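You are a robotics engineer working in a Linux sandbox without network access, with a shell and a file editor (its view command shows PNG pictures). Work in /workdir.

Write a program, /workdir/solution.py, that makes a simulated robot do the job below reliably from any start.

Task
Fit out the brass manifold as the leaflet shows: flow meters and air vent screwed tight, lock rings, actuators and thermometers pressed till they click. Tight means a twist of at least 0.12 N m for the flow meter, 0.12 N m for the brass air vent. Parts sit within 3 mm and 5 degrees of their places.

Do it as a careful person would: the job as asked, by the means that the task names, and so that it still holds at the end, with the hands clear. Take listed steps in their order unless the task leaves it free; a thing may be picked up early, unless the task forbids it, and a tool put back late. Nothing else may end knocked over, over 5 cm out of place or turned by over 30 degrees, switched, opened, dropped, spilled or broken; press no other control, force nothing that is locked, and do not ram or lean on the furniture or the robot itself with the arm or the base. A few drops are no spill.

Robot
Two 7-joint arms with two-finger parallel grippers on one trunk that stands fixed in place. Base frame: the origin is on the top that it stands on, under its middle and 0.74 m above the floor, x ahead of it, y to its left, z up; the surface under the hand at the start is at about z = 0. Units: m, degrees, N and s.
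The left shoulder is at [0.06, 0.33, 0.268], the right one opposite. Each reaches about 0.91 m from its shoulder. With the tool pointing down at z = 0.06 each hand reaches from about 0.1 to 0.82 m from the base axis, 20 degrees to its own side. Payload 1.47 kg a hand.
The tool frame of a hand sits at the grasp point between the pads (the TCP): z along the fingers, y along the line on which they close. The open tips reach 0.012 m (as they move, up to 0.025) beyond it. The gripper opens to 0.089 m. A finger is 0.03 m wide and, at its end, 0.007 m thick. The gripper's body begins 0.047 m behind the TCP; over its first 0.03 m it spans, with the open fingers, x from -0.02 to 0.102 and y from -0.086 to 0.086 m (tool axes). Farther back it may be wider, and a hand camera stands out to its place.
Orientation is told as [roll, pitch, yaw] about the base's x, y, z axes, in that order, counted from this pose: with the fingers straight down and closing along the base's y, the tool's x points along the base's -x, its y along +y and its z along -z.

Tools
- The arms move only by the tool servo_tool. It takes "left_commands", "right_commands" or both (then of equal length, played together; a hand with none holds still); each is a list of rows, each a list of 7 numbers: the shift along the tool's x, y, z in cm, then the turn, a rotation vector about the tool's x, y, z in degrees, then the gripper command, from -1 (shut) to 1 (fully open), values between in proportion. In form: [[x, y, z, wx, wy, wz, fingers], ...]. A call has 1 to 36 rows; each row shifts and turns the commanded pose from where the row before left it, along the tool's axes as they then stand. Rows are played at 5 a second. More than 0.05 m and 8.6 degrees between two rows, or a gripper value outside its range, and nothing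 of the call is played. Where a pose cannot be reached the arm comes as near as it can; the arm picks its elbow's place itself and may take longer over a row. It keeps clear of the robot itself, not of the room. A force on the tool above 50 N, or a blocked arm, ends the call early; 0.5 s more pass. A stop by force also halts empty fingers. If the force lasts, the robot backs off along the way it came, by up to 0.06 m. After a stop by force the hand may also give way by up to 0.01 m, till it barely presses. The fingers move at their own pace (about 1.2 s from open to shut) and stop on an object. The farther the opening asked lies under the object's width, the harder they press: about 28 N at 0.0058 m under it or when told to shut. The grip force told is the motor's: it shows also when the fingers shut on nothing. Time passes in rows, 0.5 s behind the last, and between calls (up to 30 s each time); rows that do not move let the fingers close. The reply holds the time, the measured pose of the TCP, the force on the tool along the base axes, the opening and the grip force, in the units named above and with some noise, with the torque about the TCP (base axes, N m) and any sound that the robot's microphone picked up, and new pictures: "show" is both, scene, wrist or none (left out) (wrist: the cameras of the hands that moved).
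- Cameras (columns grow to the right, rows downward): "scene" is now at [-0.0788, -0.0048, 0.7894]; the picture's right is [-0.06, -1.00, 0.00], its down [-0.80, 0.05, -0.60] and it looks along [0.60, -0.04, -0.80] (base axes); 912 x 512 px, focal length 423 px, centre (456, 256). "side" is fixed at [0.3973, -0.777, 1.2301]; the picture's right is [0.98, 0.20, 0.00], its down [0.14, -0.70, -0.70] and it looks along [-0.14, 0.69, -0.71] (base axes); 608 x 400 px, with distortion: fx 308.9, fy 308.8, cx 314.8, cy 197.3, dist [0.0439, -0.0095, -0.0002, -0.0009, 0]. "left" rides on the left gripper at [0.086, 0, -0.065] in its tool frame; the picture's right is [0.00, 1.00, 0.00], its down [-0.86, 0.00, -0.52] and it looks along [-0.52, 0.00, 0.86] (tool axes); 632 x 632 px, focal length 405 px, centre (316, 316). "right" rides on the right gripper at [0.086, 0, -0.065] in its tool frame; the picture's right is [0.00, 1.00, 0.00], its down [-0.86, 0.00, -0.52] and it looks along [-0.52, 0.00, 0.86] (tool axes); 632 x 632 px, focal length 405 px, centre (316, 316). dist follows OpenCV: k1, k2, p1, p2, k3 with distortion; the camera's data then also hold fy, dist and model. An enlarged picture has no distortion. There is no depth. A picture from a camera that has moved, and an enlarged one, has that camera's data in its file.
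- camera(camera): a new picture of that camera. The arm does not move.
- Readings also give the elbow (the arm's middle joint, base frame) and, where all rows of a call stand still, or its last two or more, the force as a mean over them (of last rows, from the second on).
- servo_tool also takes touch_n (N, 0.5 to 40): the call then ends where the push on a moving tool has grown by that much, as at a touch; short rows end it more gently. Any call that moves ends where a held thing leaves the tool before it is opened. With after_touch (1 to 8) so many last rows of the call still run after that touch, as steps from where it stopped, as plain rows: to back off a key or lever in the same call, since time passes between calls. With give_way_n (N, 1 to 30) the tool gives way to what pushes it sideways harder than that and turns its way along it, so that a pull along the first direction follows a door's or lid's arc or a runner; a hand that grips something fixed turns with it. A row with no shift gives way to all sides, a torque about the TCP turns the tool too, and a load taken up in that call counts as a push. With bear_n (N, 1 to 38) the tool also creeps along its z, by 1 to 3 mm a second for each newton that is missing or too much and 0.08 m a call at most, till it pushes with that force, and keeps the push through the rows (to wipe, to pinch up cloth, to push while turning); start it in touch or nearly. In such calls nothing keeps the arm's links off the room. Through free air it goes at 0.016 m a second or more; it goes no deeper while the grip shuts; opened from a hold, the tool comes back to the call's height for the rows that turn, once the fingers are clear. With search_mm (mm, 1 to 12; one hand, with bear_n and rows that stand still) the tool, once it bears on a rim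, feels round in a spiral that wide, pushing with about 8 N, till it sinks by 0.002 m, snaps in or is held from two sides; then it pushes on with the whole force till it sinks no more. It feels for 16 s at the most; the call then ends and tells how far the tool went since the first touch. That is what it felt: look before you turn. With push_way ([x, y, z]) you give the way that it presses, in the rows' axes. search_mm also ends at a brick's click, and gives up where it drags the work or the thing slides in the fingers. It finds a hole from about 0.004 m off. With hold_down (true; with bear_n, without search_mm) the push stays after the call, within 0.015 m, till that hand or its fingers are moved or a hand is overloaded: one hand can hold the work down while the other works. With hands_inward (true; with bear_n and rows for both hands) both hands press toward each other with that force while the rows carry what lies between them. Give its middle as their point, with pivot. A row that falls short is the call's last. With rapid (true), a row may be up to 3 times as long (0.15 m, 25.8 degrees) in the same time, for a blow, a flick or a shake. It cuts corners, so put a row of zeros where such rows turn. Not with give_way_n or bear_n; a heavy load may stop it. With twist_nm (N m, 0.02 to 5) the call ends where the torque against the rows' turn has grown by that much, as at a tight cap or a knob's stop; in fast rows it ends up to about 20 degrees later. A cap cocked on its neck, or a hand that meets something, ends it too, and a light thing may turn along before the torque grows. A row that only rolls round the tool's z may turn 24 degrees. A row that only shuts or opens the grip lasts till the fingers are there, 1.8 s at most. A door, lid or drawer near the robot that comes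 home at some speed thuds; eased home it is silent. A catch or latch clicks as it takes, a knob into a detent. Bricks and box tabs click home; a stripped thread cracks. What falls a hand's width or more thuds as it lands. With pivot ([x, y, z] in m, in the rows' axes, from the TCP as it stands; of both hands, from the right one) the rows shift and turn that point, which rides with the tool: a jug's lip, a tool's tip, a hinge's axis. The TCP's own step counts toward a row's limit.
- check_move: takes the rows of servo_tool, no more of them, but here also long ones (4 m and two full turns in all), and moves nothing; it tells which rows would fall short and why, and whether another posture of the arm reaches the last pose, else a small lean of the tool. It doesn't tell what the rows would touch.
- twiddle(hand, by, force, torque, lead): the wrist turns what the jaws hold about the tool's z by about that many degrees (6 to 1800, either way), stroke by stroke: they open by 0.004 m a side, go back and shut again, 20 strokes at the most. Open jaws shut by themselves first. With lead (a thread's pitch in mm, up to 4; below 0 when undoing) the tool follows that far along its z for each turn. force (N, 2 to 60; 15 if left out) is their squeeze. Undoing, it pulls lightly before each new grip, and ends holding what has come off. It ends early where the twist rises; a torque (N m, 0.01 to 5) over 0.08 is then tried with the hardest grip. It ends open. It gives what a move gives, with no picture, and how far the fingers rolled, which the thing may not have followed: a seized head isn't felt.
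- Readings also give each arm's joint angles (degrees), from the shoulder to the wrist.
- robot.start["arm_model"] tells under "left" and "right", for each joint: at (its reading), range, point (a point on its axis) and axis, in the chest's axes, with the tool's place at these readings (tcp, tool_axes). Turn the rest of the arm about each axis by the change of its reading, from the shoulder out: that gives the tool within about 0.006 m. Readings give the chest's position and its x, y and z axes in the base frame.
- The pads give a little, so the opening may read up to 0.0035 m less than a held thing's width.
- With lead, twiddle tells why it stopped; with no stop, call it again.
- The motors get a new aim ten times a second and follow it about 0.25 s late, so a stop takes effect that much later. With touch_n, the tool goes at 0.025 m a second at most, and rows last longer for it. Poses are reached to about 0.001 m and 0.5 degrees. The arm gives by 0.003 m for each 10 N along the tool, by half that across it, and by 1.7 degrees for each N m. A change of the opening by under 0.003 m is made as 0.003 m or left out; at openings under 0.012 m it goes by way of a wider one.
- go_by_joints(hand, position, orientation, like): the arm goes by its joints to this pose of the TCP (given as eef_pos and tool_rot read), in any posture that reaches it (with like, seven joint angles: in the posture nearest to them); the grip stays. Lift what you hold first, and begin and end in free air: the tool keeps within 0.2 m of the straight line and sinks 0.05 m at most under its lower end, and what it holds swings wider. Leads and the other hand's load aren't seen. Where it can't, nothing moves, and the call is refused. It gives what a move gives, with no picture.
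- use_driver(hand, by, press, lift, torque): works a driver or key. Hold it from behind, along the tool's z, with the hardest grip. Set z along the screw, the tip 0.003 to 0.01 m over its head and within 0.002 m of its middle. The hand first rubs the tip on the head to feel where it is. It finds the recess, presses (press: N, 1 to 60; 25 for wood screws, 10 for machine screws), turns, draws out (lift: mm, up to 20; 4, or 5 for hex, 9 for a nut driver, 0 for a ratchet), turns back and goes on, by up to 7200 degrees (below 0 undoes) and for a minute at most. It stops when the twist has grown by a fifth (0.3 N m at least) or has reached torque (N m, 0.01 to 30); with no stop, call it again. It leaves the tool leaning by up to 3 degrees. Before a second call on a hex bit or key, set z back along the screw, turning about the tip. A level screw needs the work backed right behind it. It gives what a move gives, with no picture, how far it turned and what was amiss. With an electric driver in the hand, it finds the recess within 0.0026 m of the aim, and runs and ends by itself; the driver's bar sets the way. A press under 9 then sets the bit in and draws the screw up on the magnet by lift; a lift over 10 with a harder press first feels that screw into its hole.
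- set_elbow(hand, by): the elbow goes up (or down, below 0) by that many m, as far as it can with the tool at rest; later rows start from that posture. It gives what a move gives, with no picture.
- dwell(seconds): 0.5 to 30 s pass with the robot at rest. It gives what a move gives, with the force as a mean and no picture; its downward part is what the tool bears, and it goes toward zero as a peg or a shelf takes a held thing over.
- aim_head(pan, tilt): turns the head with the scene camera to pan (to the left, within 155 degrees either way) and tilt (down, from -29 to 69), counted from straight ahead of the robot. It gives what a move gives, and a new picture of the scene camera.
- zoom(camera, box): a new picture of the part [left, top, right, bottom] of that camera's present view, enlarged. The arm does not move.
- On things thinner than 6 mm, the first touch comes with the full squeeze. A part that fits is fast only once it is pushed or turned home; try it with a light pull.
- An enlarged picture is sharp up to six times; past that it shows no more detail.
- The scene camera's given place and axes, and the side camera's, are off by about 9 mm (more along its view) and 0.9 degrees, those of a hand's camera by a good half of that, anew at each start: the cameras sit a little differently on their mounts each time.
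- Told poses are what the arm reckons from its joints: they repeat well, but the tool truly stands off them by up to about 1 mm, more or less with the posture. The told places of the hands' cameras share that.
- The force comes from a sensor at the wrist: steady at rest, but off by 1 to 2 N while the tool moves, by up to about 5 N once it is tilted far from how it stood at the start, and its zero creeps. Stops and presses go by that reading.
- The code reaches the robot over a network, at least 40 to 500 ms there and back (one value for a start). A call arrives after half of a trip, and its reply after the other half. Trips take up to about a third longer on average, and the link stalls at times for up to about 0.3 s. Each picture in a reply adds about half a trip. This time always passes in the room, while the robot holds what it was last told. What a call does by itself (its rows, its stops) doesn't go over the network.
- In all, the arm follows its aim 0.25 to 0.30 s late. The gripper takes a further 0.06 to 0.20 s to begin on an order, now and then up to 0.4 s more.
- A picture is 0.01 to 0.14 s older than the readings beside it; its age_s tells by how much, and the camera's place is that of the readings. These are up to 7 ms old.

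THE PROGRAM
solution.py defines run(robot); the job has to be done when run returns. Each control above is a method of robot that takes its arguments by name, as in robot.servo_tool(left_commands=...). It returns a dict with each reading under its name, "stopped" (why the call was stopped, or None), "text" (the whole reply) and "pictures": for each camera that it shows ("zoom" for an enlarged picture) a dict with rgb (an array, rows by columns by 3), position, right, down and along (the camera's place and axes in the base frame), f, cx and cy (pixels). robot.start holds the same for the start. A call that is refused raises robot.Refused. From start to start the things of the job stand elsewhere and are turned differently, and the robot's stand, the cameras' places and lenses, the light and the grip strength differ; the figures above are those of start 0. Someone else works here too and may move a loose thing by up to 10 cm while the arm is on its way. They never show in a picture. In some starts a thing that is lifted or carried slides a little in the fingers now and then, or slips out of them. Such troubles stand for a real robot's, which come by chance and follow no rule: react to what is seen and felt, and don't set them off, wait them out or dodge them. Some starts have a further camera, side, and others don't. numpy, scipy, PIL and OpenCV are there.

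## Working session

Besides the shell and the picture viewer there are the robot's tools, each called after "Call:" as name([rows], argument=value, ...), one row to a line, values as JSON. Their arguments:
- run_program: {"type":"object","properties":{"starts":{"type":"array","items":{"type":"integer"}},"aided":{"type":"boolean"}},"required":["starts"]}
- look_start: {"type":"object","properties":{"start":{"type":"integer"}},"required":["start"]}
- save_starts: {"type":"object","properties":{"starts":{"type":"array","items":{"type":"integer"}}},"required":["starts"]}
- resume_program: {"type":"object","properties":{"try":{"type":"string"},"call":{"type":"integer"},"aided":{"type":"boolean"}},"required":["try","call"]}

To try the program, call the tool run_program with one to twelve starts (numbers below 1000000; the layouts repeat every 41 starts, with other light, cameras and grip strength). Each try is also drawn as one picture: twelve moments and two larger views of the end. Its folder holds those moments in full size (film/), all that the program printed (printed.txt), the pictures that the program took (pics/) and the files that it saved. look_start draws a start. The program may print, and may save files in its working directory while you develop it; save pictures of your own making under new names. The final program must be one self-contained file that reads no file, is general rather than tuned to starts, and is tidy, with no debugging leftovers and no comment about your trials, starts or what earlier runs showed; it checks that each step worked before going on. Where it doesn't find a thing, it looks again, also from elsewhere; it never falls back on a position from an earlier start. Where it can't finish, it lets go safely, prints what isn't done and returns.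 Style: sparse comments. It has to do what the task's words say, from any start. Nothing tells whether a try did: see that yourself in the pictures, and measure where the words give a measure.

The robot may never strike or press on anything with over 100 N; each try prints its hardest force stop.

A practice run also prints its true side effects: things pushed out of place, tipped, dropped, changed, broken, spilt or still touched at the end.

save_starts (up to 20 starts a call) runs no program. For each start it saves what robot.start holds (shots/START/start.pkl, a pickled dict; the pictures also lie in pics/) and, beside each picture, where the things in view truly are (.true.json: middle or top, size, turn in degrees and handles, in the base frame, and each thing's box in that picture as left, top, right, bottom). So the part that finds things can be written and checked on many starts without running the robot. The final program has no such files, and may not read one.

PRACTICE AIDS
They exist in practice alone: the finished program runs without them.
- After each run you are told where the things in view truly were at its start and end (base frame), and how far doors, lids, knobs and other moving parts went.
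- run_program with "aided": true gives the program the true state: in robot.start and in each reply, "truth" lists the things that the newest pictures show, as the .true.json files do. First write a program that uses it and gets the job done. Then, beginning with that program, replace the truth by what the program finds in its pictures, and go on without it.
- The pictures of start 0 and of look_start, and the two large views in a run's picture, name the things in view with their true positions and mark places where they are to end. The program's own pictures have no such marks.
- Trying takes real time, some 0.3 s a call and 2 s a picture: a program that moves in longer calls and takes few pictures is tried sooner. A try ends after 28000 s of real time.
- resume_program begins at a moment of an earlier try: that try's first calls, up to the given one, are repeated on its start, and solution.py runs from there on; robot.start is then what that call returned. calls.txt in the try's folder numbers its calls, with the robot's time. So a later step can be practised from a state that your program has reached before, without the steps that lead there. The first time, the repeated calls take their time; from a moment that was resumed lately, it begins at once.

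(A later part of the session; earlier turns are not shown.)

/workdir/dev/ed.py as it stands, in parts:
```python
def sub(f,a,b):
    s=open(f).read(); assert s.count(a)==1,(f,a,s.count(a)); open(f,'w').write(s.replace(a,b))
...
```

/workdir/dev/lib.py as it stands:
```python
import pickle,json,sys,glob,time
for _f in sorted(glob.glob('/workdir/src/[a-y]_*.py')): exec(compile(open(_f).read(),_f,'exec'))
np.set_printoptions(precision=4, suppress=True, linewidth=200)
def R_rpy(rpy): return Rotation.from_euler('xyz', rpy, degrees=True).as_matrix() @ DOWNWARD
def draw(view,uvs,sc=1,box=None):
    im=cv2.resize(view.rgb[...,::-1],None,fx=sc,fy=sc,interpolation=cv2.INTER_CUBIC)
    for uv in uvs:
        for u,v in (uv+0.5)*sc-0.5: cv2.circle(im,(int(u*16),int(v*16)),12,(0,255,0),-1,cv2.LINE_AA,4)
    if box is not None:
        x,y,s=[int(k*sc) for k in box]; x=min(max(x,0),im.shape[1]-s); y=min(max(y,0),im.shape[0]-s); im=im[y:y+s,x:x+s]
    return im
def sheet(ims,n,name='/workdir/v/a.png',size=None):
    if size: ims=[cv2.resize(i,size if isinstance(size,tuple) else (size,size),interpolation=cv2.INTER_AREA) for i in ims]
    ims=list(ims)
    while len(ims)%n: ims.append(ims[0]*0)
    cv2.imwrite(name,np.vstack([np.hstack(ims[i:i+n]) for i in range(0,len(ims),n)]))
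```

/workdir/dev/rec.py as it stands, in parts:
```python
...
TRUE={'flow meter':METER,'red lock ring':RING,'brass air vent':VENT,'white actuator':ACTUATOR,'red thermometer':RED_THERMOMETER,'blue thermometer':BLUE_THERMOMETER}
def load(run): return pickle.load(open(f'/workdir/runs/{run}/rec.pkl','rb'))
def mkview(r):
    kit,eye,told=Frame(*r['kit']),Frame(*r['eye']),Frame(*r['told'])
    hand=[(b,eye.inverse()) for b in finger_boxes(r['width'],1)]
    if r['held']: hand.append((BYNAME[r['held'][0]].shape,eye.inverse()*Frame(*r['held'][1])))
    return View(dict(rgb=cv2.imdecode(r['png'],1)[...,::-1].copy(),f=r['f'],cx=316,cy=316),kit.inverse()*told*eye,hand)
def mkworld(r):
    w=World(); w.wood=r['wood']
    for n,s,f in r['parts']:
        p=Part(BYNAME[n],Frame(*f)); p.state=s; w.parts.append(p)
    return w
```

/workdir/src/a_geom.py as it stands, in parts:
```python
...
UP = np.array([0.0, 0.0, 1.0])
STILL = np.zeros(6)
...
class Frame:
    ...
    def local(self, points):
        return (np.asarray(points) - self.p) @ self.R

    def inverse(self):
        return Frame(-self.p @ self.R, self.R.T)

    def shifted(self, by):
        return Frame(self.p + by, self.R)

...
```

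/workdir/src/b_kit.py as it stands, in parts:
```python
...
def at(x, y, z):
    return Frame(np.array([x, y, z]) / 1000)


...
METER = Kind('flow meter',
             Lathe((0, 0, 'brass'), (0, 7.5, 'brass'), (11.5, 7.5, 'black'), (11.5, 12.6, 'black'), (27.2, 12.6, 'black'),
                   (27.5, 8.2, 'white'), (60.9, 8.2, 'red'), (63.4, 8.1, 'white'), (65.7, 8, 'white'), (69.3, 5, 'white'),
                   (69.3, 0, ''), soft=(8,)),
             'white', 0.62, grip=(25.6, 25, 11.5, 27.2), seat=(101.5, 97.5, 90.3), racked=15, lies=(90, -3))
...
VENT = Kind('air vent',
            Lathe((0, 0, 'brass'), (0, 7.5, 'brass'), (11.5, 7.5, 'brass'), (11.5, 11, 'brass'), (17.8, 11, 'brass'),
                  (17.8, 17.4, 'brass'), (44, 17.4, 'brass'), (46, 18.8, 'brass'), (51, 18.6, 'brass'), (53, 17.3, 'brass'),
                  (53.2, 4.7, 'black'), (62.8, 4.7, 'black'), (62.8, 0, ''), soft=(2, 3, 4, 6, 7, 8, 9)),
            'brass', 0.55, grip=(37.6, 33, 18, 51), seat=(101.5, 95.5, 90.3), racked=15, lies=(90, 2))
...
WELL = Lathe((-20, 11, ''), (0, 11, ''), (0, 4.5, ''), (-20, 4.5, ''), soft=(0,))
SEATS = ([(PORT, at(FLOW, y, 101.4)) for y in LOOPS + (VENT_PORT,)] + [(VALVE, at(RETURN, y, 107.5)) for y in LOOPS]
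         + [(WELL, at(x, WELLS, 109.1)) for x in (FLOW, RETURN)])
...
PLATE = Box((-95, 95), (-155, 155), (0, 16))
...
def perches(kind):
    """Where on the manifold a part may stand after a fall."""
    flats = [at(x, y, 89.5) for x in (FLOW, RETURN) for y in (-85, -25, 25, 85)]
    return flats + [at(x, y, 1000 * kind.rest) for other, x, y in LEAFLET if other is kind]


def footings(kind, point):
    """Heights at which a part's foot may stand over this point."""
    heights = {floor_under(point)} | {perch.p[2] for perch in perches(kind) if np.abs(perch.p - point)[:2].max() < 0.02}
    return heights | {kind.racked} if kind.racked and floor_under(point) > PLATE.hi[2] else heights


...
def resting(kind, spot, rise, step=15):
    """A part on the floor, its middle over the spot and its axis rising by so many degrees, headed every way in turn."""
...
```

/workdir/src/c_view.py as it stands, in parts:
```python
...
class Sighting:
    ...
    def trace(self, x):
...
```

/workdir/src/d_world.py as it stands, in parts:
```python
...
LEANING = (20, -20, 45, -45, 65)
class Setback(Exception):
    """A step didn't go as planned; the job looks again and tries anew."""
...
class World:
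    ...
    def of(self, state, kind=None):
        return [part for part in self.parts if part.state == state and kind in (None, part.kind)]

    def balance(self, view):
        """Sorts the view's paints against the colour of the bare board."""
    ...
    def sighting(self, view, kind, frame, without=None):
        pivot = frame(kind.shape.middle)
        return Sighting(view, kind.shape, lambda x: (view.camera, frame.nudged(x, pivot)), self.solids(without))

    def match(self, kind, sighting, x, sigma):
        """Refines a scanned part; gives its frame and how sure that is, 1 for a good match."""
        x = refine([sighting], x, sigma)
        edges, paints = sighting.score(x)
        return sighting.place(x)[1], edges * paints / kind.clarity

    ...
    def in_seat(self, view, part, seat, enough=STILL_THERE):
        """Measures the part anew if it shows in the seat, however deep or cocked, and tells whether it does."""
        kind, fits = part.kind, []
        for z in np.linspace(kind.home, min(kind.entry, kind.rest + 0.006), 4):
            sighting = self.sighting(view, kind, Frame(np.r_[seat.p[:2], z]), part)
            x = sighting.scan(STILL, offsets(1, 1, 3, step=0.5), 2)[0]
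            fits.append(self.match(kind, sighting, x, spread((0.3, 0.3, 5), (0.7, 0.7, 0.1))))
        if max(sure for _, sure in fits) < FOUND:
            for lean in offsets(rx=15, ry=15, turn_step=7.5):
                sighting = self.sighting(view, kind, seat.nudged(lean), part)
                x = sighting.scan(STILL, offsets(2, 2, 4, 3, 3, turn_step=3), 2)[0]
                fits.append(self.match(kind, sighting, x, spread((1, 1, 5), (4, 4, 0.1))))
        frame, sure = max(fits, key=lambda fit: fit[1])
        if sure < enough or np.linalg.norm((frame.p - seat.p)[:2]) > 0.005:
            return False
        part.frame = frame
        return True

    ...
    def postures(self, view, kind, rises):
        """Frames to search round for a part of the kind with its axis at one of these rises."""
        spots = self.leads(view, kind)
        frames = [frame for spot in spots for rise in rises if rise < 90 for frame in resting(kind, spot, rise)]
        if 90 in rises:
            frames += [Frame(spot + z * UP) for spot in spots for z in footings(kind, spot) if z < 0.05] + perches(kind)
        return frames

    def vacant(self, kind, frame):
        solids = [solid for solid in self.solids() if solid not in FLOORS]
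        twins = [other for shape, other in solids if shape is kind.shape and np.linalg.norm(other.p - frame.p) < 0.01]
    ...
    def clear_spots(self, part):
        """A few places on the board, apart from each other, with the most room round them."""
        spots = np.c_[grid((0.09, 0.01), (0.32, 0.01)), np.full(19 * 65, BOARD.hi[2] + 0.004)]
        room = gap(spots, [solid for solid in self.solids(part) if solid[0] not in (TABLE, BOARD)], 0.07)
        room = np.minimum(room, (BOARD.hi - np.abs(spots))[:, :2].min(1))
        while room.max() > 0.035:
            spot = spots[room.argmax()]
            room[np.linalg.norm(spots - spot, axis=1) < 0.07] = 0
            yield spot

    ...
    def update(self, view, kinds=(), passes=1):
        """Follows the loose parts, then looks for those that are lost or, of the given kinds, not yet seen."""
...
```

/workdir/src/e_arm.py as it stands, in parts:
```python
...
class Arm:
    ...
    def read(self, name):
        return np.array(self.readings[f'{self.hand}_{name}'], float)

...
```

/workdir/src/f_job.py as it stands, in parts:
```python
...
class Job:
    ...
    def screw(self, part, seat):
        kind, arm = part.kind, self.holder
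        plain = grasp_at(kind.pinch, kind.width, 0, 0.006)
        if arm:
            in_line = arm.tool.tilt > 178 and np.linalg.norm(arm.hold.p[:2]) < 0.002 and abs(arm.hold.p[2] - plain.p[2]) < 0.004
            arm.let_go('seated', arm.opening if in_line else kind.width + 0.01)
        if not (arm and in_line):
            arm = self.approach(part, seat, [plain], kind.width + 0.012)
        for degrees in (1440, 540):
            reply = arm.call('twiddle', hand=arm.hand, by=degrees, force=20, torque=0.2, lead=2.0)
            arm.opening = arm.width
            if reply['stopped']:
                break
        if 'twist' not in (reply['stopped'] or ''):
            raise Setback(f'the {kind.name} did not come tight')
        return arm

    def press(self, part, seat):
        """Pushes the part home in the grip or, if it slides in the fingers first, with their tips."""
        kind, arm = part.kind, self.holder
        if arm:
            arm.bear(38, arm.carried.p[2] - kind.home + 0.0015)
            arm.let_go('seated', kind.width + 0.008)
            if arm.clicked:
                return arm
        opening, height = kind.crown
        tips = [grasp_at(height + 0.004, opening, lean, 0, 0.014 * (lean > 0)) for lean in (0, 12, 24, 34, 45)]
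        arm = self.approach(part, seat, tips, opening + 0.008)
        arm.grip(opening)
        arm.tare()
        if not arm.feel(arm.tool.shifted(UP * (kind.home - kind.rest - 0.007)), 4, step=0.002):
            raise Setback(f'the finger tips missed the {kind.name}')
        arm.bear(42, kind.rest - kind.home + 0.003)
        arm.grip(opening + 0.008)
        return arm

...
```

```bash
cd /workdir; show(){ awk -v a=$2 -v b=$3 '$1+0>=a && $1+0<=b' runs/013_start$1/log.txt | grep -E "==|VIEW|SETB|>>" | cut -c1-200; }; echo 1; show 1 111 261 | head -60; echo; echo 14; show 14 1129 1171; echo; echo 36; show 36 659 709
```

```text
1
 111.1 SETBACK deliberate drop
 111.1 == fit flow meter [-55.   50.   97.5] t0
 121.7 VIEW 14 ['find', 'view_of', 'look_at_manifold']
 121.7 == align 0.1s [-0.6 -0.6 -0.2] [ 0. -0. -0.]
 121.7 == in_seat 1.1s False sure 0.41 flow meter [-55.9  50.2 123.3] t0 true-believed [ -0.7  -9.8 -48.6] true tilt 90
 121.7 == search 1.6s flow meter rises=[90] sure 0.48 [-60.3  49.   97.5] t0 true-believed [  3.8  -8.4 -22.8] true tilt 90
 137.4 VIEW 15 ['find', 'view_of', 'look_at_manifold']
 137.4 == align 0.1s [0.3 0.2 0.1] [ 0. -0. -0.]
 137.4 == in_seat 1.0s False sure 0.44 flow meter [-55.9  50.2 123.3] t0 true-believed [ -0.4  -9.5 -48.4] true tilt 90
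 158.0 VIEW 16 ['fit', 'find', 'view_of']
 158.0 == in_seat 0.2s False sure 0.47 flow meter [-55.9  50.2 123.3] t0 true-believed [ -0.4  -9.5 -48.4] true tilt 90
 158.0 == follow 0.1s True actuator [ 86.3 224.2  12. ] t0 sure 0.69 true-believed [ 0.6 -0.2  1. ] true tilt 0
 181.9 VIEW 17 ['fit', 'find', 'view_of']
 181.9 == in_seat 0.2s False sure 0.52 flow meter [-55.9  50.2 123.3] t0 true-believed [ -0.4  -9.5 -48.4] true tilt 90
 204.8 VIEW 18 ['find', 'view_of', 'look_at_manifold']
 204.8 == align 0.1s [ 0.2 -0.1  0.3] [ 0. -0. -0.]
 204.8 == in_seat 0.8s False sure 0.39 flow meter [-55.9  50.2 123.3] t0 true-believed [ -0.2  -9.6 -48.2] true tilt 90
 204.8 == search 1.5s flow meter rises=[90] sure 0.54 [-73.7  65.1  16. ] t0 true-believed [ 17.8 -24.4  59.1] true tilt 90
 222.8 VIEW 19 ['find', 'view_of', 'look_at_manifold']
 222.8 == align 0.1s [0.  0.6 0.1] [0. 0. 0.]
 222.8 == in_seat 0.9s False sure 0.47 flow meter [-55.9  50.2 123.3] t0 true-believed [ -0.2  -9.  -48. ] true tilt 90
 222.8 == search 1.6s flow meter rises=[90] sure 0.80 [-75.2  43.1  16. ] t0 true-believed [19.3 -1.8 59.3] true tilt 90
 222.8 == pick flow meter [  29.7 -230.3   15. ] t0 right [ 0.   0.  43.9] t180  [  29.8 -230.3   58.9] t180 lean 0 w26 open 40
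 238.8 VIEW 20 ['g', 'pick', 'aim_at']
 242.0 VIEW 21 ['g', 'pick', 'aim_at']
 246.4 VIEW 22 ['g', 'pick', 'aim_at']
 251.3 == insert [-55.   50.   97.5] t0
 256.6 VIEW 23 ['insert', 'bring', 'look_at_manifold']
 256.6 == align 0.1s [-0.1 -0.  -0. ] [-0.  0. -0.]
 256.6 == hold foot [0.2 0.1 0.4] turn [ 0.1  0.7 -0. ]
 258.5      >> stopped in row 4 (right hand): the force on the tool changed by as much as was asked; the commanded pose now l  
 258.5 SETBACK the right hand met something on its way down
 260.2 == fit flow meter [-55.   50.   97.5] t0
 260.2 SETBACK there is no room to put the flow meter down
 260.2 == fit flow meter [-55.   50.   97.5] t0
 260.2 SETBACK there is no room to put the flow meter down
 260.2 == fit flow meter [-55.   50.   97.5] t0
 260.2 SETBACK there is no room to put the flow meter down
 260.2 == fit flow meter [-55.   50.   97.5] t0
 260.2 SETBACK there is no room to put the flow meter down
 260.2 == fit flow meter [-55.   50.   97.5] t0
 260.2 SETBACK there is no room to put the flow meter down
 260.2 == fit flow meter [-55.    0.   97.5] t0
 260.2 SETBACK there is no room to put the flow meter down
 260.2 == fit flow meter [-55.    0.   97.5] t0
 260.2 SETBACK there is no room to put the flow meter down
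 260.2 == fit flow meter [-55.    0.   97.5] t0
 260.2 SETBACK there is no room to put the flow meter down
 260.2 == fit flow meter [-55.    0.   97.5] t0
 260.2 SETBACK there is no room to put the flow meter down
 260.2 == fit flow meter [-55.    0.   97.5] t0
 260.2 SETBACK there is no room to put the flow meter down
 260.2 == fit flow meter [-55.    0.   97.5] t0
 260.2 SETBACK there is no room to put the flow meter down
 260.2 == fit flow meter [-55.    0.   97.5] t0
 260.2 SETBACK there is no room to put the flow meter down
 260.2 == fit flow meter [-55.  -50.   97.5] t0
 260.2 SETBACK there is no room to put the flow meter down
 260.2 == fit flow meter [-55.  -50.   97.5] t0
 260.2 SETBACK there is no room to put the flow meter down

14
1129.6 SETBACK deliberate drop
1129.6 == fit air vent [-55.  116.   95.5] t0
1136.9 VIEW 72 ['find', 'view_of', 'look_at_manifold']
1136.9 == align 0.2s [ 0.   0.6 -0.2] [-0. -0.  0.]
1136.9 == in_seat 0.6s True sure 0.94 air vent [-56.1 117.1  97.7] t17 true-believed [-107.  -204.8 -102.4] true tilt 115
1136.9 == screw air vent [-56.1 117.1  97.7] t17 [-55.  116.   95.5] t0
1136.9 == approach air vent [-56.1 117.1  97.7] t17 [-55.  116.   95.5] t0  
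1146.3 VIEW 73 ['g', 'approach', 'look_at_manifold']
1146.3 == align 0.1s [ 0.1 -0.2 -0.3] [-0.  0.  0.]
1146.3 == in_seat 1.0s False sure 0.15 air vent [-56.1 117.1  97.7] t17 true-believed [-106.8 -205.  -102.7] true tilt 115
1156.1      >> the jaws are shut, and hold nothing  0.0
1156.1 SETBACK the air vent did not come tight
1158.3 == fit air vent [-55.  116.   95.5] t0
1158.3 == screw air vent [-56.1 117.1  97.7] t17 [-55.  116.   95.5] t0
1158.3 == approach air vent [-56.1 117.1  97.7] t17 [-55.  116.   95.5] t0  
1161.8 VIEW 74 ['g', 'approach', 'look_at_manifold']
1161.8 == align 0.1s [-0.1  0.2  0.3] [0. 0. 0.]
1161.8 == in_seat 1.1s False sure 0.17 air vent [-56.1 117.1  97.7] t17 true-believed [-106.9 -204.8 -102.4] true tilt 115
1170.0      >> the jaws are shut, and hold nothing  0.0
1170.0 SETBACK the air vent did not come tight

36
 659.0 SETBACK deliberate drop
 659.0 == fit flow meter [-55.  -50.   97.5] t0
 674.0 VIEW 44 ['fit', 'find', 'view_of']
 674.0 == in_seat 0.6s True sure 0.67 flow meter [-52.8 -50.3  97.5] t19 true-believed [ 4.2 40.5 -4.9] true tilt 0
 674.0 == screw flow meter [-52.8 -50.3  97.5] t19 [-55.  -50.   97.5] t0
 674.0 == approach flow meter [-52.8 -50.3  97.5] t19 [-55.  -50.   97.5] t0  
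 682.0 VIEW 45 ['g', 'approach', 'look_at_manifold']
 682.0 == align 0.1s [-0.3  0.  -0.2] [-0.  0.  0.]
 682.0 == in_seat 1.2s False sure 0.23 flow meter [-52.8 -50.3  97.5] t19 true-believed [ 4.2 40.5 -4.9] true tilt 0
 692.6      >> the jaws are shut, and hold nothing  0.0
 692.6 SETBACK the flow meter did not come tight
 694.9 == fit flow meter [-55.  -50.   97.5] t0
 694.9 == screw flow meter [-52.8 -50.3  97.5] t19 [-55.  -50.   97.5] t0
 694.9 == approach flow meter [-52.8 -50.3  97.5] t19 [-55.  -50.   97.5] t0  
 698.2 VIEW 46 ['g', 'approach', 'look_at_manifold']
 698.2 == align 0.1s [-0.2 -0.2  0.1] [-0. -0.  0.]
 698.2 == in_seat 1.1s False sure 0.22 flow meter [-52.8 -50.3  97.5] t19 true-believed [ 4.2 40.5 -4.9] true tilt 0
 708.0      >> the jaws are shut, and hold nothing  0.0
 708.0 SETBACK the flow meter did not come tight
```

```bash
cd /workdir; show(){ awk -v a=$2 -v b=$3 '$1+0>=a && $1+0<=b' runs/013_start$1/log.txt | grep -E "==|SETB|>>" | cut -c1-200; }; echo 11; show 11 2103 2260 | grep -v align | tail -22; echo; echo 14; show 14 1491 1671 | grep -v align| tail -22; cat dev/rec.py; cat dev/s1.py
```

```text
11
2103.9 SETBACK deliberate drop
2103.9 == fit actuator [55. 50. 96.] t0
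2109.9 == in_seat 0.9s False sure 0.15 actuator [ 55.1  49.8 174.3] t0 true-believed [  0.  -50.  -79.1] true tilt 0
2127.8 == in_seat 1.0s False sure 0.53 actuator [ 55.1  49.8 174.3] t0 true-believed [ -0.3 -49.9 -79. ] true tilt 0
2147.6 == in_seat 0.1s False sure 0.64 actuator [ 55.1  49.8 174.3] t0 true-believed [ -0.3 -49.9 -79. ] true tilt 0
2170.8 == in_seat 0.1s False sure 0.38 actuator [ 55.1  49.8 174.3] t0 true-believed [ -0.3 -49.9 -79. ] true tilt 0
2170.8 == search 13.5s actuator rises=[0, -90] sure 0.54 [  64.8 -164.3   34.5] t76 true-believed [-8.7 87.9 81.4] true tilt 0
2192.5 == in_seat 0.9s False sure 0.14 actuator [ 55.1  49.8 174.3] t0 true-believed [ -0.2 -49.9 -79.2] true tilt 0
2192.5 == search 15.1s actuator rises=[0, -90] sure 0.60 [ 72.8 145.1  48.9] t106 true-believed [-79.  -35.6  40.6] true tilt 180
2212.8 == in_seat 0.8s False sure 0.31 actuator [ 55.1  49.8 174.3] t0 true-believed [ -0.4 -49.9 -79.1] true tilt 0
2230.6 == in_seat 1.1s True sure 0.72 actuator [50.9 49.6 89.2] t19 true-believed [  9.1 -56.8   7.4] true tilt 0
2230.6 == press actuator [50.9 49.6 89.2] t19 [55. 50. 96.] t0
2230.6 == approach actuator [50.9 49.6 89.2] t19 [55. 50. 96.] t0  
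2238.9 == in_seat 1.1s False sure 0.14 actuator [50.9 49.6 89.2] t19 true-believed [  9.4 -57.1   7.3] true tilt 0
2246.9 SETBACK the finger tips missed the actuator
2248.7 == fit actuator [55. 50. 96.] t0
2248.7 == press actuator [50.9 49.6 89.2] t19 [55. 50. 96.] t0
2248.7 == approach actuator [50.9 49.6 89.2] t19 [55. 50. 96.] t0  
2251.8 == in_seat 1.1s False sure 0.15 actuator [50.9 49.6 89.2] t19 true-believed [  9.4 -57.2   7.5] true tilt 0
2259.8 SETBACK the finger tips missed the actuator

14
1502.6 == in_seat 0.9s False sure 0.14 actuator [ 54.3   0.3 174.9] t0 true-believed [ -0.3 -50.1 -79.7] true tilt 0
1502.6 == search 26.0s actuator rises=[0, -90] sure 0.61 [-206.    95.4   26.9] t97 true-believed [ 261.  -118.5   98.8] true tilt 0
1502.6 == pick actuator [-206.    95.4   26.9] t97 left [16.3  0.  34.7] t112  [-204.4   58.8   38.2] t148 lean 68 w43 open 57
1544.4 == follow 0.1s False actuator [-206.    95.4   26.9] t97 sure 0.11 true-believed [ 261.  -118.5   98.8] true tilt 0
1544.4 SETBACK the actuator is no longer where it was
1544.4 == fit actuator [55.  0. 96.] t0
1556.5 == in_seat 1.1s False sure 0.23 actuator [-206.    95.4   26.9] t97 true-believed [ 261.  -118.5   98.8] true tilt 0
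1589.6 == in_seat 0.2s False sure 0.59 actuator [-206.    95.4   26.9] t97 true-believed [ 261.  -118.5   98.8] true tilt 0
1589.6 == search 2.2s actuator rises=[90] sure 0.50 [-215.8   53.1    3. ] t10 true-believed [ 270.3 -107.4   92.6] true tilt 0
1589.6 == search 17.5s actuator rises=[0, -90] sure 0.49 [-198.8   66.5   20.6] t83 true-believed [ 276.4 -103.4   98.4] true tilt 0
1614.9 == in_seat 0.1s False sure 0.00 actuator [-206.    95.4   26.9] t97 true-believed [ 261.  -118.5   98.8] true tilt 0
1614.9 == search 16.8s actuator rises=[0, -90] sure 0.48 [-183.4 -228.3   19.7] t82 true-believed [238.5 151.8  98.7] true tilt 0
1640.1 == in_seat 0.4s True sure 0.79 actuator [53.7 -3.6 89. ] t10 true-believed [ -0.3 -41.7   6.5] true tilt 0
1640.1 == press actuator [53.7 -3.6 89. ] t10 [55.  0. 96.] t0
1640.1 == approach actuator [53.7 -3.6 89. ] t10 [55.  0. 96.] t0  
1649.4 == in_seat 0.9s False sure 0.15 actuator [53.7 -3.6 89. ] t10 true-believed [ -0.3 -41.7   6.5] true tilt 0
1656.2 SETBACK the finger tips missed the actuator
1658.2 == fit actuator [55.  0. 96.] t0
1658.2 == press actuator [53.7 -3.6 89. ] t10 [55.  0. 96.] t0
1658.2 == approach actuator [53.7 -3.6 89. ] t10 [55.  0. 96.] t0  
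1661.6 == in_seat 0.9s False sure 0.15 actuator [53.7 -3.6 89. ] t10 true-believed [ -0.3 -41.7   6.5] true tilt 0
1670.2 SETBACK the finger tips missed the actuator
exec(open('/workdir/dev/lib.py').read())
BYNAME={k.name:k for k in KINDS}
TRUE={'flow meter':METER,'red lock ring':RING,'brass air vent':VENT,'white actuator':ACTUATOR,'red thermometer':RED_THERMOMETER,'blue thermometer':BLUE_THERMOMETER}
def load(run): return pickle.load(open(f'/workdir/runs/{run}/rec.pkl','rb'))
def mkview(r):
    kit,eye,told=Frame(*r['kit']),Frame(*r['eye']),Frame(*r['told'])
    hand=[(b,eye.inverse()) for b in finger_boxes(r['width'],1)]
    if r['held']: hand.append((BYNAME[r['held'][0]].shape,eye.inverse()*Frame(*r['held'][1])))
    return View(dict(rgb=cv2.imdecode(r['png'],1)[...,::-1].copy(),f=r['f'],cx=316,cy=316),kit.inverse()*told*eye,hand)
def mkworld(r):
    w=World(); w.wood=r['wood']
    for n,s,f in r['parts']:
        p=Part(BYNAME[n],Frame(*f)); p.state=s; w.parts.append(p)
    return w
# replay the search for dropped parts on recorded views
exec(open('/workdir/dev/rec.py').read())
NAME={v.name:k for k,v in TRUE.items()}
CASES=[]
for run in sys.argv[2:]:
    R=load(run); done=set()
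    for i,r in enumerate(R):
        if 'find' not in r['who']: continue
        w=mkworld(r); lost=w.of('lost')
        if not lost: continue
        p=lost[-1]; key=(p.kind.name,tuple(p.frame.p.round(3)))
        if key in done: continue
        K=Frame(*r['kit'])
        T=[(K.local(np.array(t['centre'])),t['tilt']) for t in r['truth'] if t['name']==NAME[p.kind.name]]
        T=[t for t in T if all(np.linalg.norm(t[0]-q.middle)>0.012 for q in w.parts if q.kind is p.kind and q is not p)]
        v=mkview(r); w.balance(v); w.missing=lambda k: p.state=='lost' and k is p.kind
        S=[]; _s=w.search
        def s(*a):
            x=_s(*a); S.append(round(float(x[1]),2)); return x
        w.search=s
        t=time.time(); w.update(v,[p.kind],3); t=time.time()-t
        txt='%s v%d %s %s %.0fs '%(run[4:],i,p.kind.name,S,t)
        if p.state=='loose':
            e=min(T,key=lambda t:np.linalg.norm(t[0]-p.middle)) if T else None
            print(txt,'FOUND',(p.middle*1000).round(),'t%.0f'%p.frame.tilt,'err',e and ((e[0]-p.middle)*1000).round(1),e and e[1],flush=True); done.add(key)
            if e and np.linalg.norm(e[0]-p.middle)<0.01: CASES.append((run[9:],r['kit'],[(q.kind.name,q.state,(q.frame.p,q.frame.R)) for q in w.parts],w.parts.index(p)))
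        else: print(txt,'-',[((c*1000).round().tolist(),tl) for c,tl in T],flush=True)
        done.add(key)
pickle.dump(CASES,open(sys.argv[1],'wb'))
```

```bash
cd /workdir; cat dev/lib.py | head -40; cat dev/p3.py; cat > /tmp/im.py <<'E'
exec(open('/workdir/dev/rec.py').read())
ims=[]
for run,i in (('013_start14',72),('013_start36',44),('013_start1',14),('013_start1',19)):
    r=load(run)[i]; ims.append(cv2.imdecode(r['png'],1))
cv2.imwrite('/tmp/a.png',np.vstack([np.hstack(ims[:2]),np.hstack(ims[2:])]))
E
python3 /tmp/im.py
```

```text
import pickle,json,sys,glob,time
for _f in sorted(glob.glob('/workdir/src/[a-y]_*.py')): exec(compile(open(_f).read(),_f,'exec'))
np.set_printoptions(precision=4, suppress=True, linewidth=200)
def R_rpy(rpy): return Rotation.from_euler('xyz', rpy, degrees=True).as_matrix() @ DOWNWARD
def draw(view,uvs,sc=1,box=None):
    im=cv2.resize(view.rgb[...,::-1],None,fx=sc,fy=sc,interpolation=cv2.INTER_CUBIC)
    for uv in uvs:
        for u,v in (uv+0.5)*sc-0.5: cv2.circle(im,(int(u*16),int(v*16)),12,(0,255,0),-1,cv2.LINE_AA,4)
    if box is not None:
        x,y,s=[int(k*sc) for k in box]; x=min(max(x,0),im.shape[1]-s); y=min(max(y,0),im.shape[0]-s); im=im[y:y+s,x:x+s]
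    return im
def sheet(ims,n,name='/workdir/v/a.png',size=None):
    if size: ims=[cv2.resize(i,size if isinstance(size,tuple) else (size,size),interpolation=cv2.INTER_AREA) for i in ims]
    ims=list(ims)
    while len(ims)%n: ims.append(ims[0]*0)
    cv2.imwrite(name,np.vstack([np.hstack(ims[i:i+n]) for i in range(0,len(ims),n)]))
# plan recovery for the recorded drops
exec(open('/workdir/dev/rec.py').read())
class Rb: pass
rb=Rb(); rb.start=pickle.load(open('/workdir/shots/0/start.pkl','rb'))
def gd(k,g): return 'w%.0f %s'%(g.width*1000,'ends' if abs(g.R[2,1])>.7 else 'lean %.0f'%np.degrees(np.arctan2(g.R[2,0],-g.R[2,2])))
CASES=pickle.load(open('/tmp/cases.pkl','rb'))
for n,(name,kit,parts,i) in enumerate(CASES):
    if sys.argv[1:] and n%2!=int(sys.argv[1]) or sys.argv[2:] and str(n) not in sys.argv[2:]: continue
    j=Job(rb)
    for a in j.arms: a.kit=Frame(*kit)
    j.world=mkworld(dict(wood=0,parts=parts))
    for a in j.arms: a.world=j.world
    part=j.world.parts[i]; k=part.kind
    done=len(j.world.of('fast',k)); _,x,y=[s for s in LEAFLET if s[0] is k][done]; seat=at(x,y,1000*k.rest)
    head='%2d %s %-10s %s t%.0f head %4.0f'%(n,name,k.name[:10],(part.middle*1000).round(),part.frame.tilt,np.degrees(bearing(part.frame.axis)))
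    t=time.time(); r=j.take_for(part,seat,j.takes(part,seat)); wo=j.world.way_out(part)[:2]*1000
    if r: print(head,'DIRECT',r.arm.hand,gd(k,r.grasp),wo,'%.0fs'%(time.time()-t),flush=True); continue
    r=j.plan_relay(part,seat)
    if r: print(head,'RELAY',r[0].arm.hand,gd(k,r[0].grasp),'tool t%.0f'%r[0].tool.tilt,wo,'to t%.0f'%r[1].tilt,(r[1].p*1000).round(),'%.0fs'%(time.time()-t),flush=True)
    else: print(head,'NONE takes',len(list(j.takes(part,seat))),len(list(j.takes(part,seat,pinches))),'%.0fs'%(time.time()-t),flush=True)
```

View /tmp/a.png

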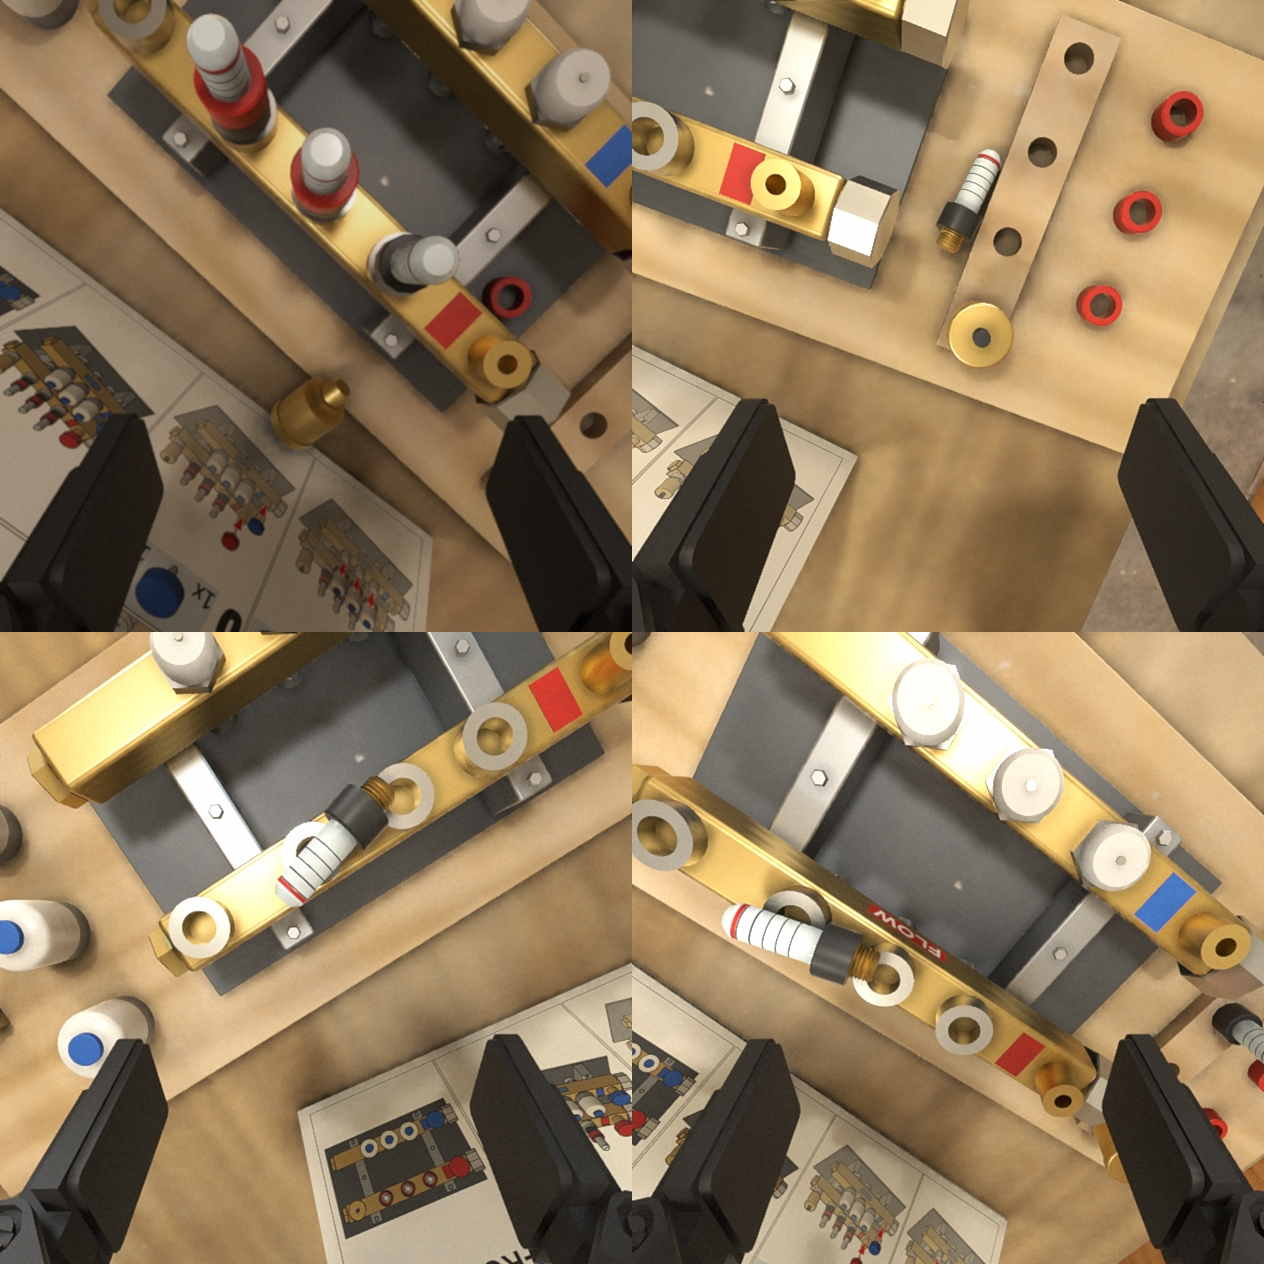

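```bash
cd /workdir; cp -r src src_v3; cat > dev/s3.py <<'E'
exec(open('/workdir/dev/rec.py').read())
# visible share of parts in the normal path
out={}
for run in sys.argv[1:]:
    R=load(run)
    for i,r in enumerate(R):
        who=r['who']; tag='inspect' if 'inspect' in who else 'approach' if 'approach' in who else 'aim' if 'aim_at' in who else None
        if not tag: continue
        w=mkworld(r); v=mkview(r)
        if tag=='aim':
            t=(Frame(*r['kit']).inverse()*Frame(*r['told'])).p
            ps=[min(w.of('loose'),key=lambda p:np.linalg.norm((p.middle-t)[:2]))]
        else: ps=w.of('seated')
        for p in ps:
            s=w.sighting(v,p.kind,p.frame,p); s.trace(STILL); out.setdefault((tag,p.kind.name),[]).append(s.share)
for k in sorted(out): print(k,len(out[k]),np.percentile(out[k],[0,10,50]).round(2))
E
OMP_NUM_THREADS=1 python3 dev/s3.py $(ls runs | grep ^011_ | head -12) 2>&1 | tail -20
cat > /tmp/t.py <<'E'
exec(open('/workdir/dev/rec.py').read())
r=load('013_start1')[23]; w=mkworld(r); p=w.of('held')[0]
print([ (s*1000).round() for s in w.clear_spots(p)])
for run,i,k,f in (('013_start14',72,VENT,at(-56.1,117.1,97.7)),('013_start36',44,METER,at(-52.8,-50.3,97.5)),('013_start1',19,METER,at(-75.2,43.1,16))):
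    r=load(run)[i]; w=mkworld(r); v=mkview(r); s=w.sighting(v,k,f); s.trace(STILL); print(run,s.share,len(s.points))
E
python3 /tmp/t.py; grep -h "in_seat" runs/011_*/log.txt | awk '{print $5, $7}' | sort | uniq -c | sort -k2,3 | head -12
```

```text
('aim', 'actuator') 103 [1. 1. 1.]
('aim', 'air vent') 33 [0.93 0.93 1.  ]
('aim', 'blue thermometer') 33 [1. 1. 1.]
('aim', 'flow meter') 108 [0.81 0.86 0.96]
('aim', 'lock ring') 108 [1. 1. 1.]
('aim', 'red thermometer') 33 [1. 1. 1.]
('approach', 'air vent') 5 [1. 1. 1.]
('approach', 'flow meter') 6 [0.96 0.96 0.96]
('approach', 'lock ring') 39 [0.67 0.68 0.68]
('inspect', 'actuator') 33 [0.84 0.85 0.87]
('inspect', 'air vent') 11 [1. 1. 1.]
('inspect', 'blue thermometer') 11 [1. 1. 1.]
('inspect', 'flow meter') 36 [0.96 0.96 0.96]
('inspect', 'lock ring') 35 [0.67 0.68 0.69]
('inspect', 'red thermometer') 11 [1. 1. 1.]
[array([-90., 300.,  16.])]
013_start14 0.17721518987341772 28
013_start36 0.13227513227513227 25
013_start1 0.11891891891891893 22
     90 False 0.00
      1 False 0.01
      4 False 0.02
      1 False 0.07
      4 False 0.08
      4 False 0.09
      3 False 0.10
      2 False 0.12
      5 True 0.92
      3 True 0.93
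      3 True 0.94
      5 True 0.95
```

```bash
cd /workdir; cat dev/ed.py; cat > /tmp/e.py <<'E'
exec(open('/workdir/dev/ed.py').read())
sub('d_world',"return sighting.place(x)[1], edges * paints / kind.clarity","return sighting.place(x)[1], edges * paints * min(1, 2 * sighting.share) / kind.clarity")
sub('d_world',"if sure < enough or np.linalg.norm((frame.p - seat.p)[:2]) > 0.005:","if sure < enough or np.linalg.norm((frame.p - seat.p)[:2]) > 0.005 or frame.p[2] < kind.home - 0.003:")
sub('d_world',"while room.max() > 0.035:","while room.max() > 0.02:")
sub('d_world',"""            frames += [Frame(spot + z * UP) for spot in spots for z in footings(kind, spot) if z < 0.05] + perches(kind)
""","""            frames += [Frame(spot + z * UP) for spot in spots for z in footings(kind, spot) if z < 0.05] + perches(kind)
        if rises is LEANING:
            tops = [top.p for shape, top in SEATS if shape is not WELL]
            frames += [frame.shifted(UP * (top[2] - PLATE.hi[2] - 0.003)) for top in tops for frame in resting(kind, top, 0)]
""")
sub('f_job',"""        if 'twist' not in (reply['stopped'] or ''):
""","""        if 'twist' not in (reply['stopped'] or ''):
            part.state = 'lost'
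""")
sub('f_job',"""step=0.002):
            raise Setback(f'the finger tips missed""","""step=0.002):
            part.state = 'lost'
            raise Setback(f'the finger tips missed""")
E
python3 /tmp/e.py; cat > /tmp/mk.py <<'E'
exec(open('/workdir/dev/rec.py').read())
# cases straight from the truth of the drop logs
for run in ('013_start11','013_start14','013_start36'):
    R=load(run)
    r=R[-1]
    print(run,[(n,s,(f[0]*1000).round().tolist(),round(Frame(*f).tilt)) for n,s,f in r['parts'] if s not in('fast',)])
E
python3 /tmp/mk.py; (OMP_NUM_THREADS=1 python3 dev/s1.py /tmp/c13a.pkl 013_start1 013_start11 > /tmp/s1a.txt 2>&1 &  OMP_NUM_THREADS=1 python3 dev/s1.py /tmp/c13b.pkl 013_start14 013_start36 > /tmp/s1b.txt 2>&1; wait); cat /tmp/s1a.txt /tmp/s1b.txt | cut -c1-200
```

```text
def sub(f,a,b):
    s=open(f).read(); assert s.count(a)==1,(f,a,s.count(a)); open(f,'w').write(s.replace(a,b))
def cut(f,a,b,new):
    s=open(f).read(); i=s.index(a); j=s.index(b,i) if b else len(s); open(f,'w').write(s[:i]+new+s[j:])
013_start11 [('actuator', 'junk', [51.0, 50.0, 89.0], 19), ('blue thermometer', 'lost', [35.0, 17.0, 174.0], 1), ('flow meter', 'junk', [-51.0, 156.0, 30.0], 92), ('lock ring', 'loose', [81.0, -305.0, 12.0], 0)]
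013_start14 [('actuator', 'junk', [54.0, -4.0, 89.0], 10), ('blue thermometer', 'seated', [56.0, -116.0, 90.0], 2), ('lock ring', 'loose', [-9.0, -126.0, 16.0], 0), ('air vent', 'junk', [-56.0, 117.0, 98.0], 17)]
013_start36 [('actuator', 'junk', [-17.0, 66.0, 37.0], 89), ('blue thermometer', 'lost', [15.0, 170.0, 179.0], 6), ('flow meter', 'junk', [-53.0, -50.0, 98.0], 19), ('lock ring', 'loose', [55.0, -170.0, 12.0], 0), ('air vent', 'junk', [-96.0, 20.0, 28.0], 87)]
Still running in the background as job /tmp/bash_jobs.1000/51af7c24059f (pid 5254).Traceback (most recent call last):
  File "/tmp/e.py", line 2, in <module>
    sub('d_world',"return sighting.place(x)[1], edges * paints / kind.clarity","return sighting.place(x)[1], edges * paints * min(1, 2 * sighting.share) / kind.clarity")
    ~~~^^^^^^^^^^^^^^^^^^^^^^^^^^^^^^^^^^^^^^^^^^^^^^^^^^^^^^^^^^^^^^^^^^^^^^^^^^^^^^^^^^^^^^^^^^^^^^^^^^^^^^^^^^^^^^^^^^^^^^^^^^^^^^^^^^^^^^^^^^^^^^^^^^^^^^^^^^^^^^^^^^
  File "<string>", line 2, in sub
FileNotFoundError: [Errno 2] No such file or directory: 'd_world'
```

```bash
kill -- -$(cat /tmp/bash_jobs.1000/51af7c24059f/pid); cd /workdir; sed -i "s#'d_world'#'src/d_world.py'#; s#'f_job'#'src/f_job.py'#" /tmp/e.py; python3 /tmp/e.py; diff -r src src_v3 | grep -c '^<'; cat > dev/s4.py <<'E'
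exec(open('/workdir/dev/rec.py').read())
# search on single recorded views: run:index ...
CASES=[]
for a in sys.argv[2:]:
    run,i=a.split(':'); R=load(run); r=R[int(i)]; w=mkworld(r); p=w.of('lost')[-1]
    K=Frame(*r['kit']); v=mkview(r); w.balance(v); w.missing=lambda k: p.state=='lost' and k is p.kind
    t=time.time(); w.update(v,[p.kind],3)
    T=[((K.local(np.array(t['centre']))*1000).round().tolist(),t['tilt']) for t in r['truth'] if TRUE.get(t['name']) is p.kind]
    print(a,p.kind.name,p.state,(p.middle*1000).round(),'t%.0f'%p.frame.tilt,T,'%.0fs'%(time.time()-t),flush=True)
    if p.state=='loose': CASES.append((run[9:],r['kit'],[(q.kind.name,q.state,(q.frame.p,q.frame.R)) for q in w.parts if q.state!='junk'],[q for q in w.parts if q.state!='junk'].index(p)))
pickle.dump(CASES,open(sys.argv[1],'wb'))
E
export OMP_NUM_THREADS=1; (timeout 500 python3 dev/s4.py /tmp/ca.pkl 013_start1:14 013_start1:19 013_start14:72 & timeout 500 python3 dev/s4.py /tmp/cb.pkl 013_start36:-1 013_start11:-1 013_start36:44; wait)
```

```text
8
013_start36:-1 blue thermometer loose [  9. 272.  29.] t175 [([9.0, 274.0, 28.0], 180)] 4s
013_start11:-1 blue thermometer loose [-3. 42. 33.] t176 [([-3.0, 41.0, 32.0], 180)] 6s
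013_start36:44 flow meter loose [ -16. -198.   23.] t96 [([-54.0, -1.0, 126.0], 0), ([-55.0, 49.0, 125.0], 0), ([-16.0, -197.0, 25.0], 97)] 17s
013_start1:14 flow meter lost [-56.  50. 158.] t0 [([90.0, -231.0, 50.0], 0), ([30.0, -230.0, 50.0], 0), ([-56.0, 41.0, 110.0], 90)] 59s
013_start1:19 flow meter loose [-57.  40. 109.] t89 [([90.0, -231.0, 51.0], 0), ([30.0, -231.0, 50.0], 0), ([-56.0, 41.0, 110.0], 90)] 100s
013_start14:72 air vent loose [-155.  -85.   25.] t114 [([-155.0, -85.0, 25.0], 115)] 21s
```

```bash
cd /workdir; python3 - <<'E'
import pickle
C=pickle.load(open('/tmp/ca.pkl','rb'))+pickle.load(open('/tmp/cb.pkl','rb'))
old=pickle.load(open('dev/cases.pkl','rb')); print(len(old))
pickle.dump(C,open('/tmp/cases.pkl','wb')); pickle.dump(old+C,open('dev/cases_all.pkl','wb'))
E
export OMP_NUM_THREADS=1; (timeout 550 python3 dev/p3.py 0 & timeout 550 python3 dev/p3.py 1; wait)
```

```text
30
 0 1 flow meter [-57.  40. 109.] t89 head  105 DIRECT left w26 lean 45 [0. 0.] 1s
 1 14 air vent   [-155.  -85.   25.] t114 head  176 RELAY left w38 lean -101 tool t164 [0. 0.] to t88 [-101. -310.   29.] 25s
 2 36 blue therm [  9. 272.  29.] t175 head   80 NONE takes 18 88 118s
 3 11 blue therm [-3. 42. 33.] t176 head   46 NONE takes 0 0 96s
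 4 36 flow meter [ -16. -198.   23.] t96 head   -6 NONE takes 0 0 29s
```

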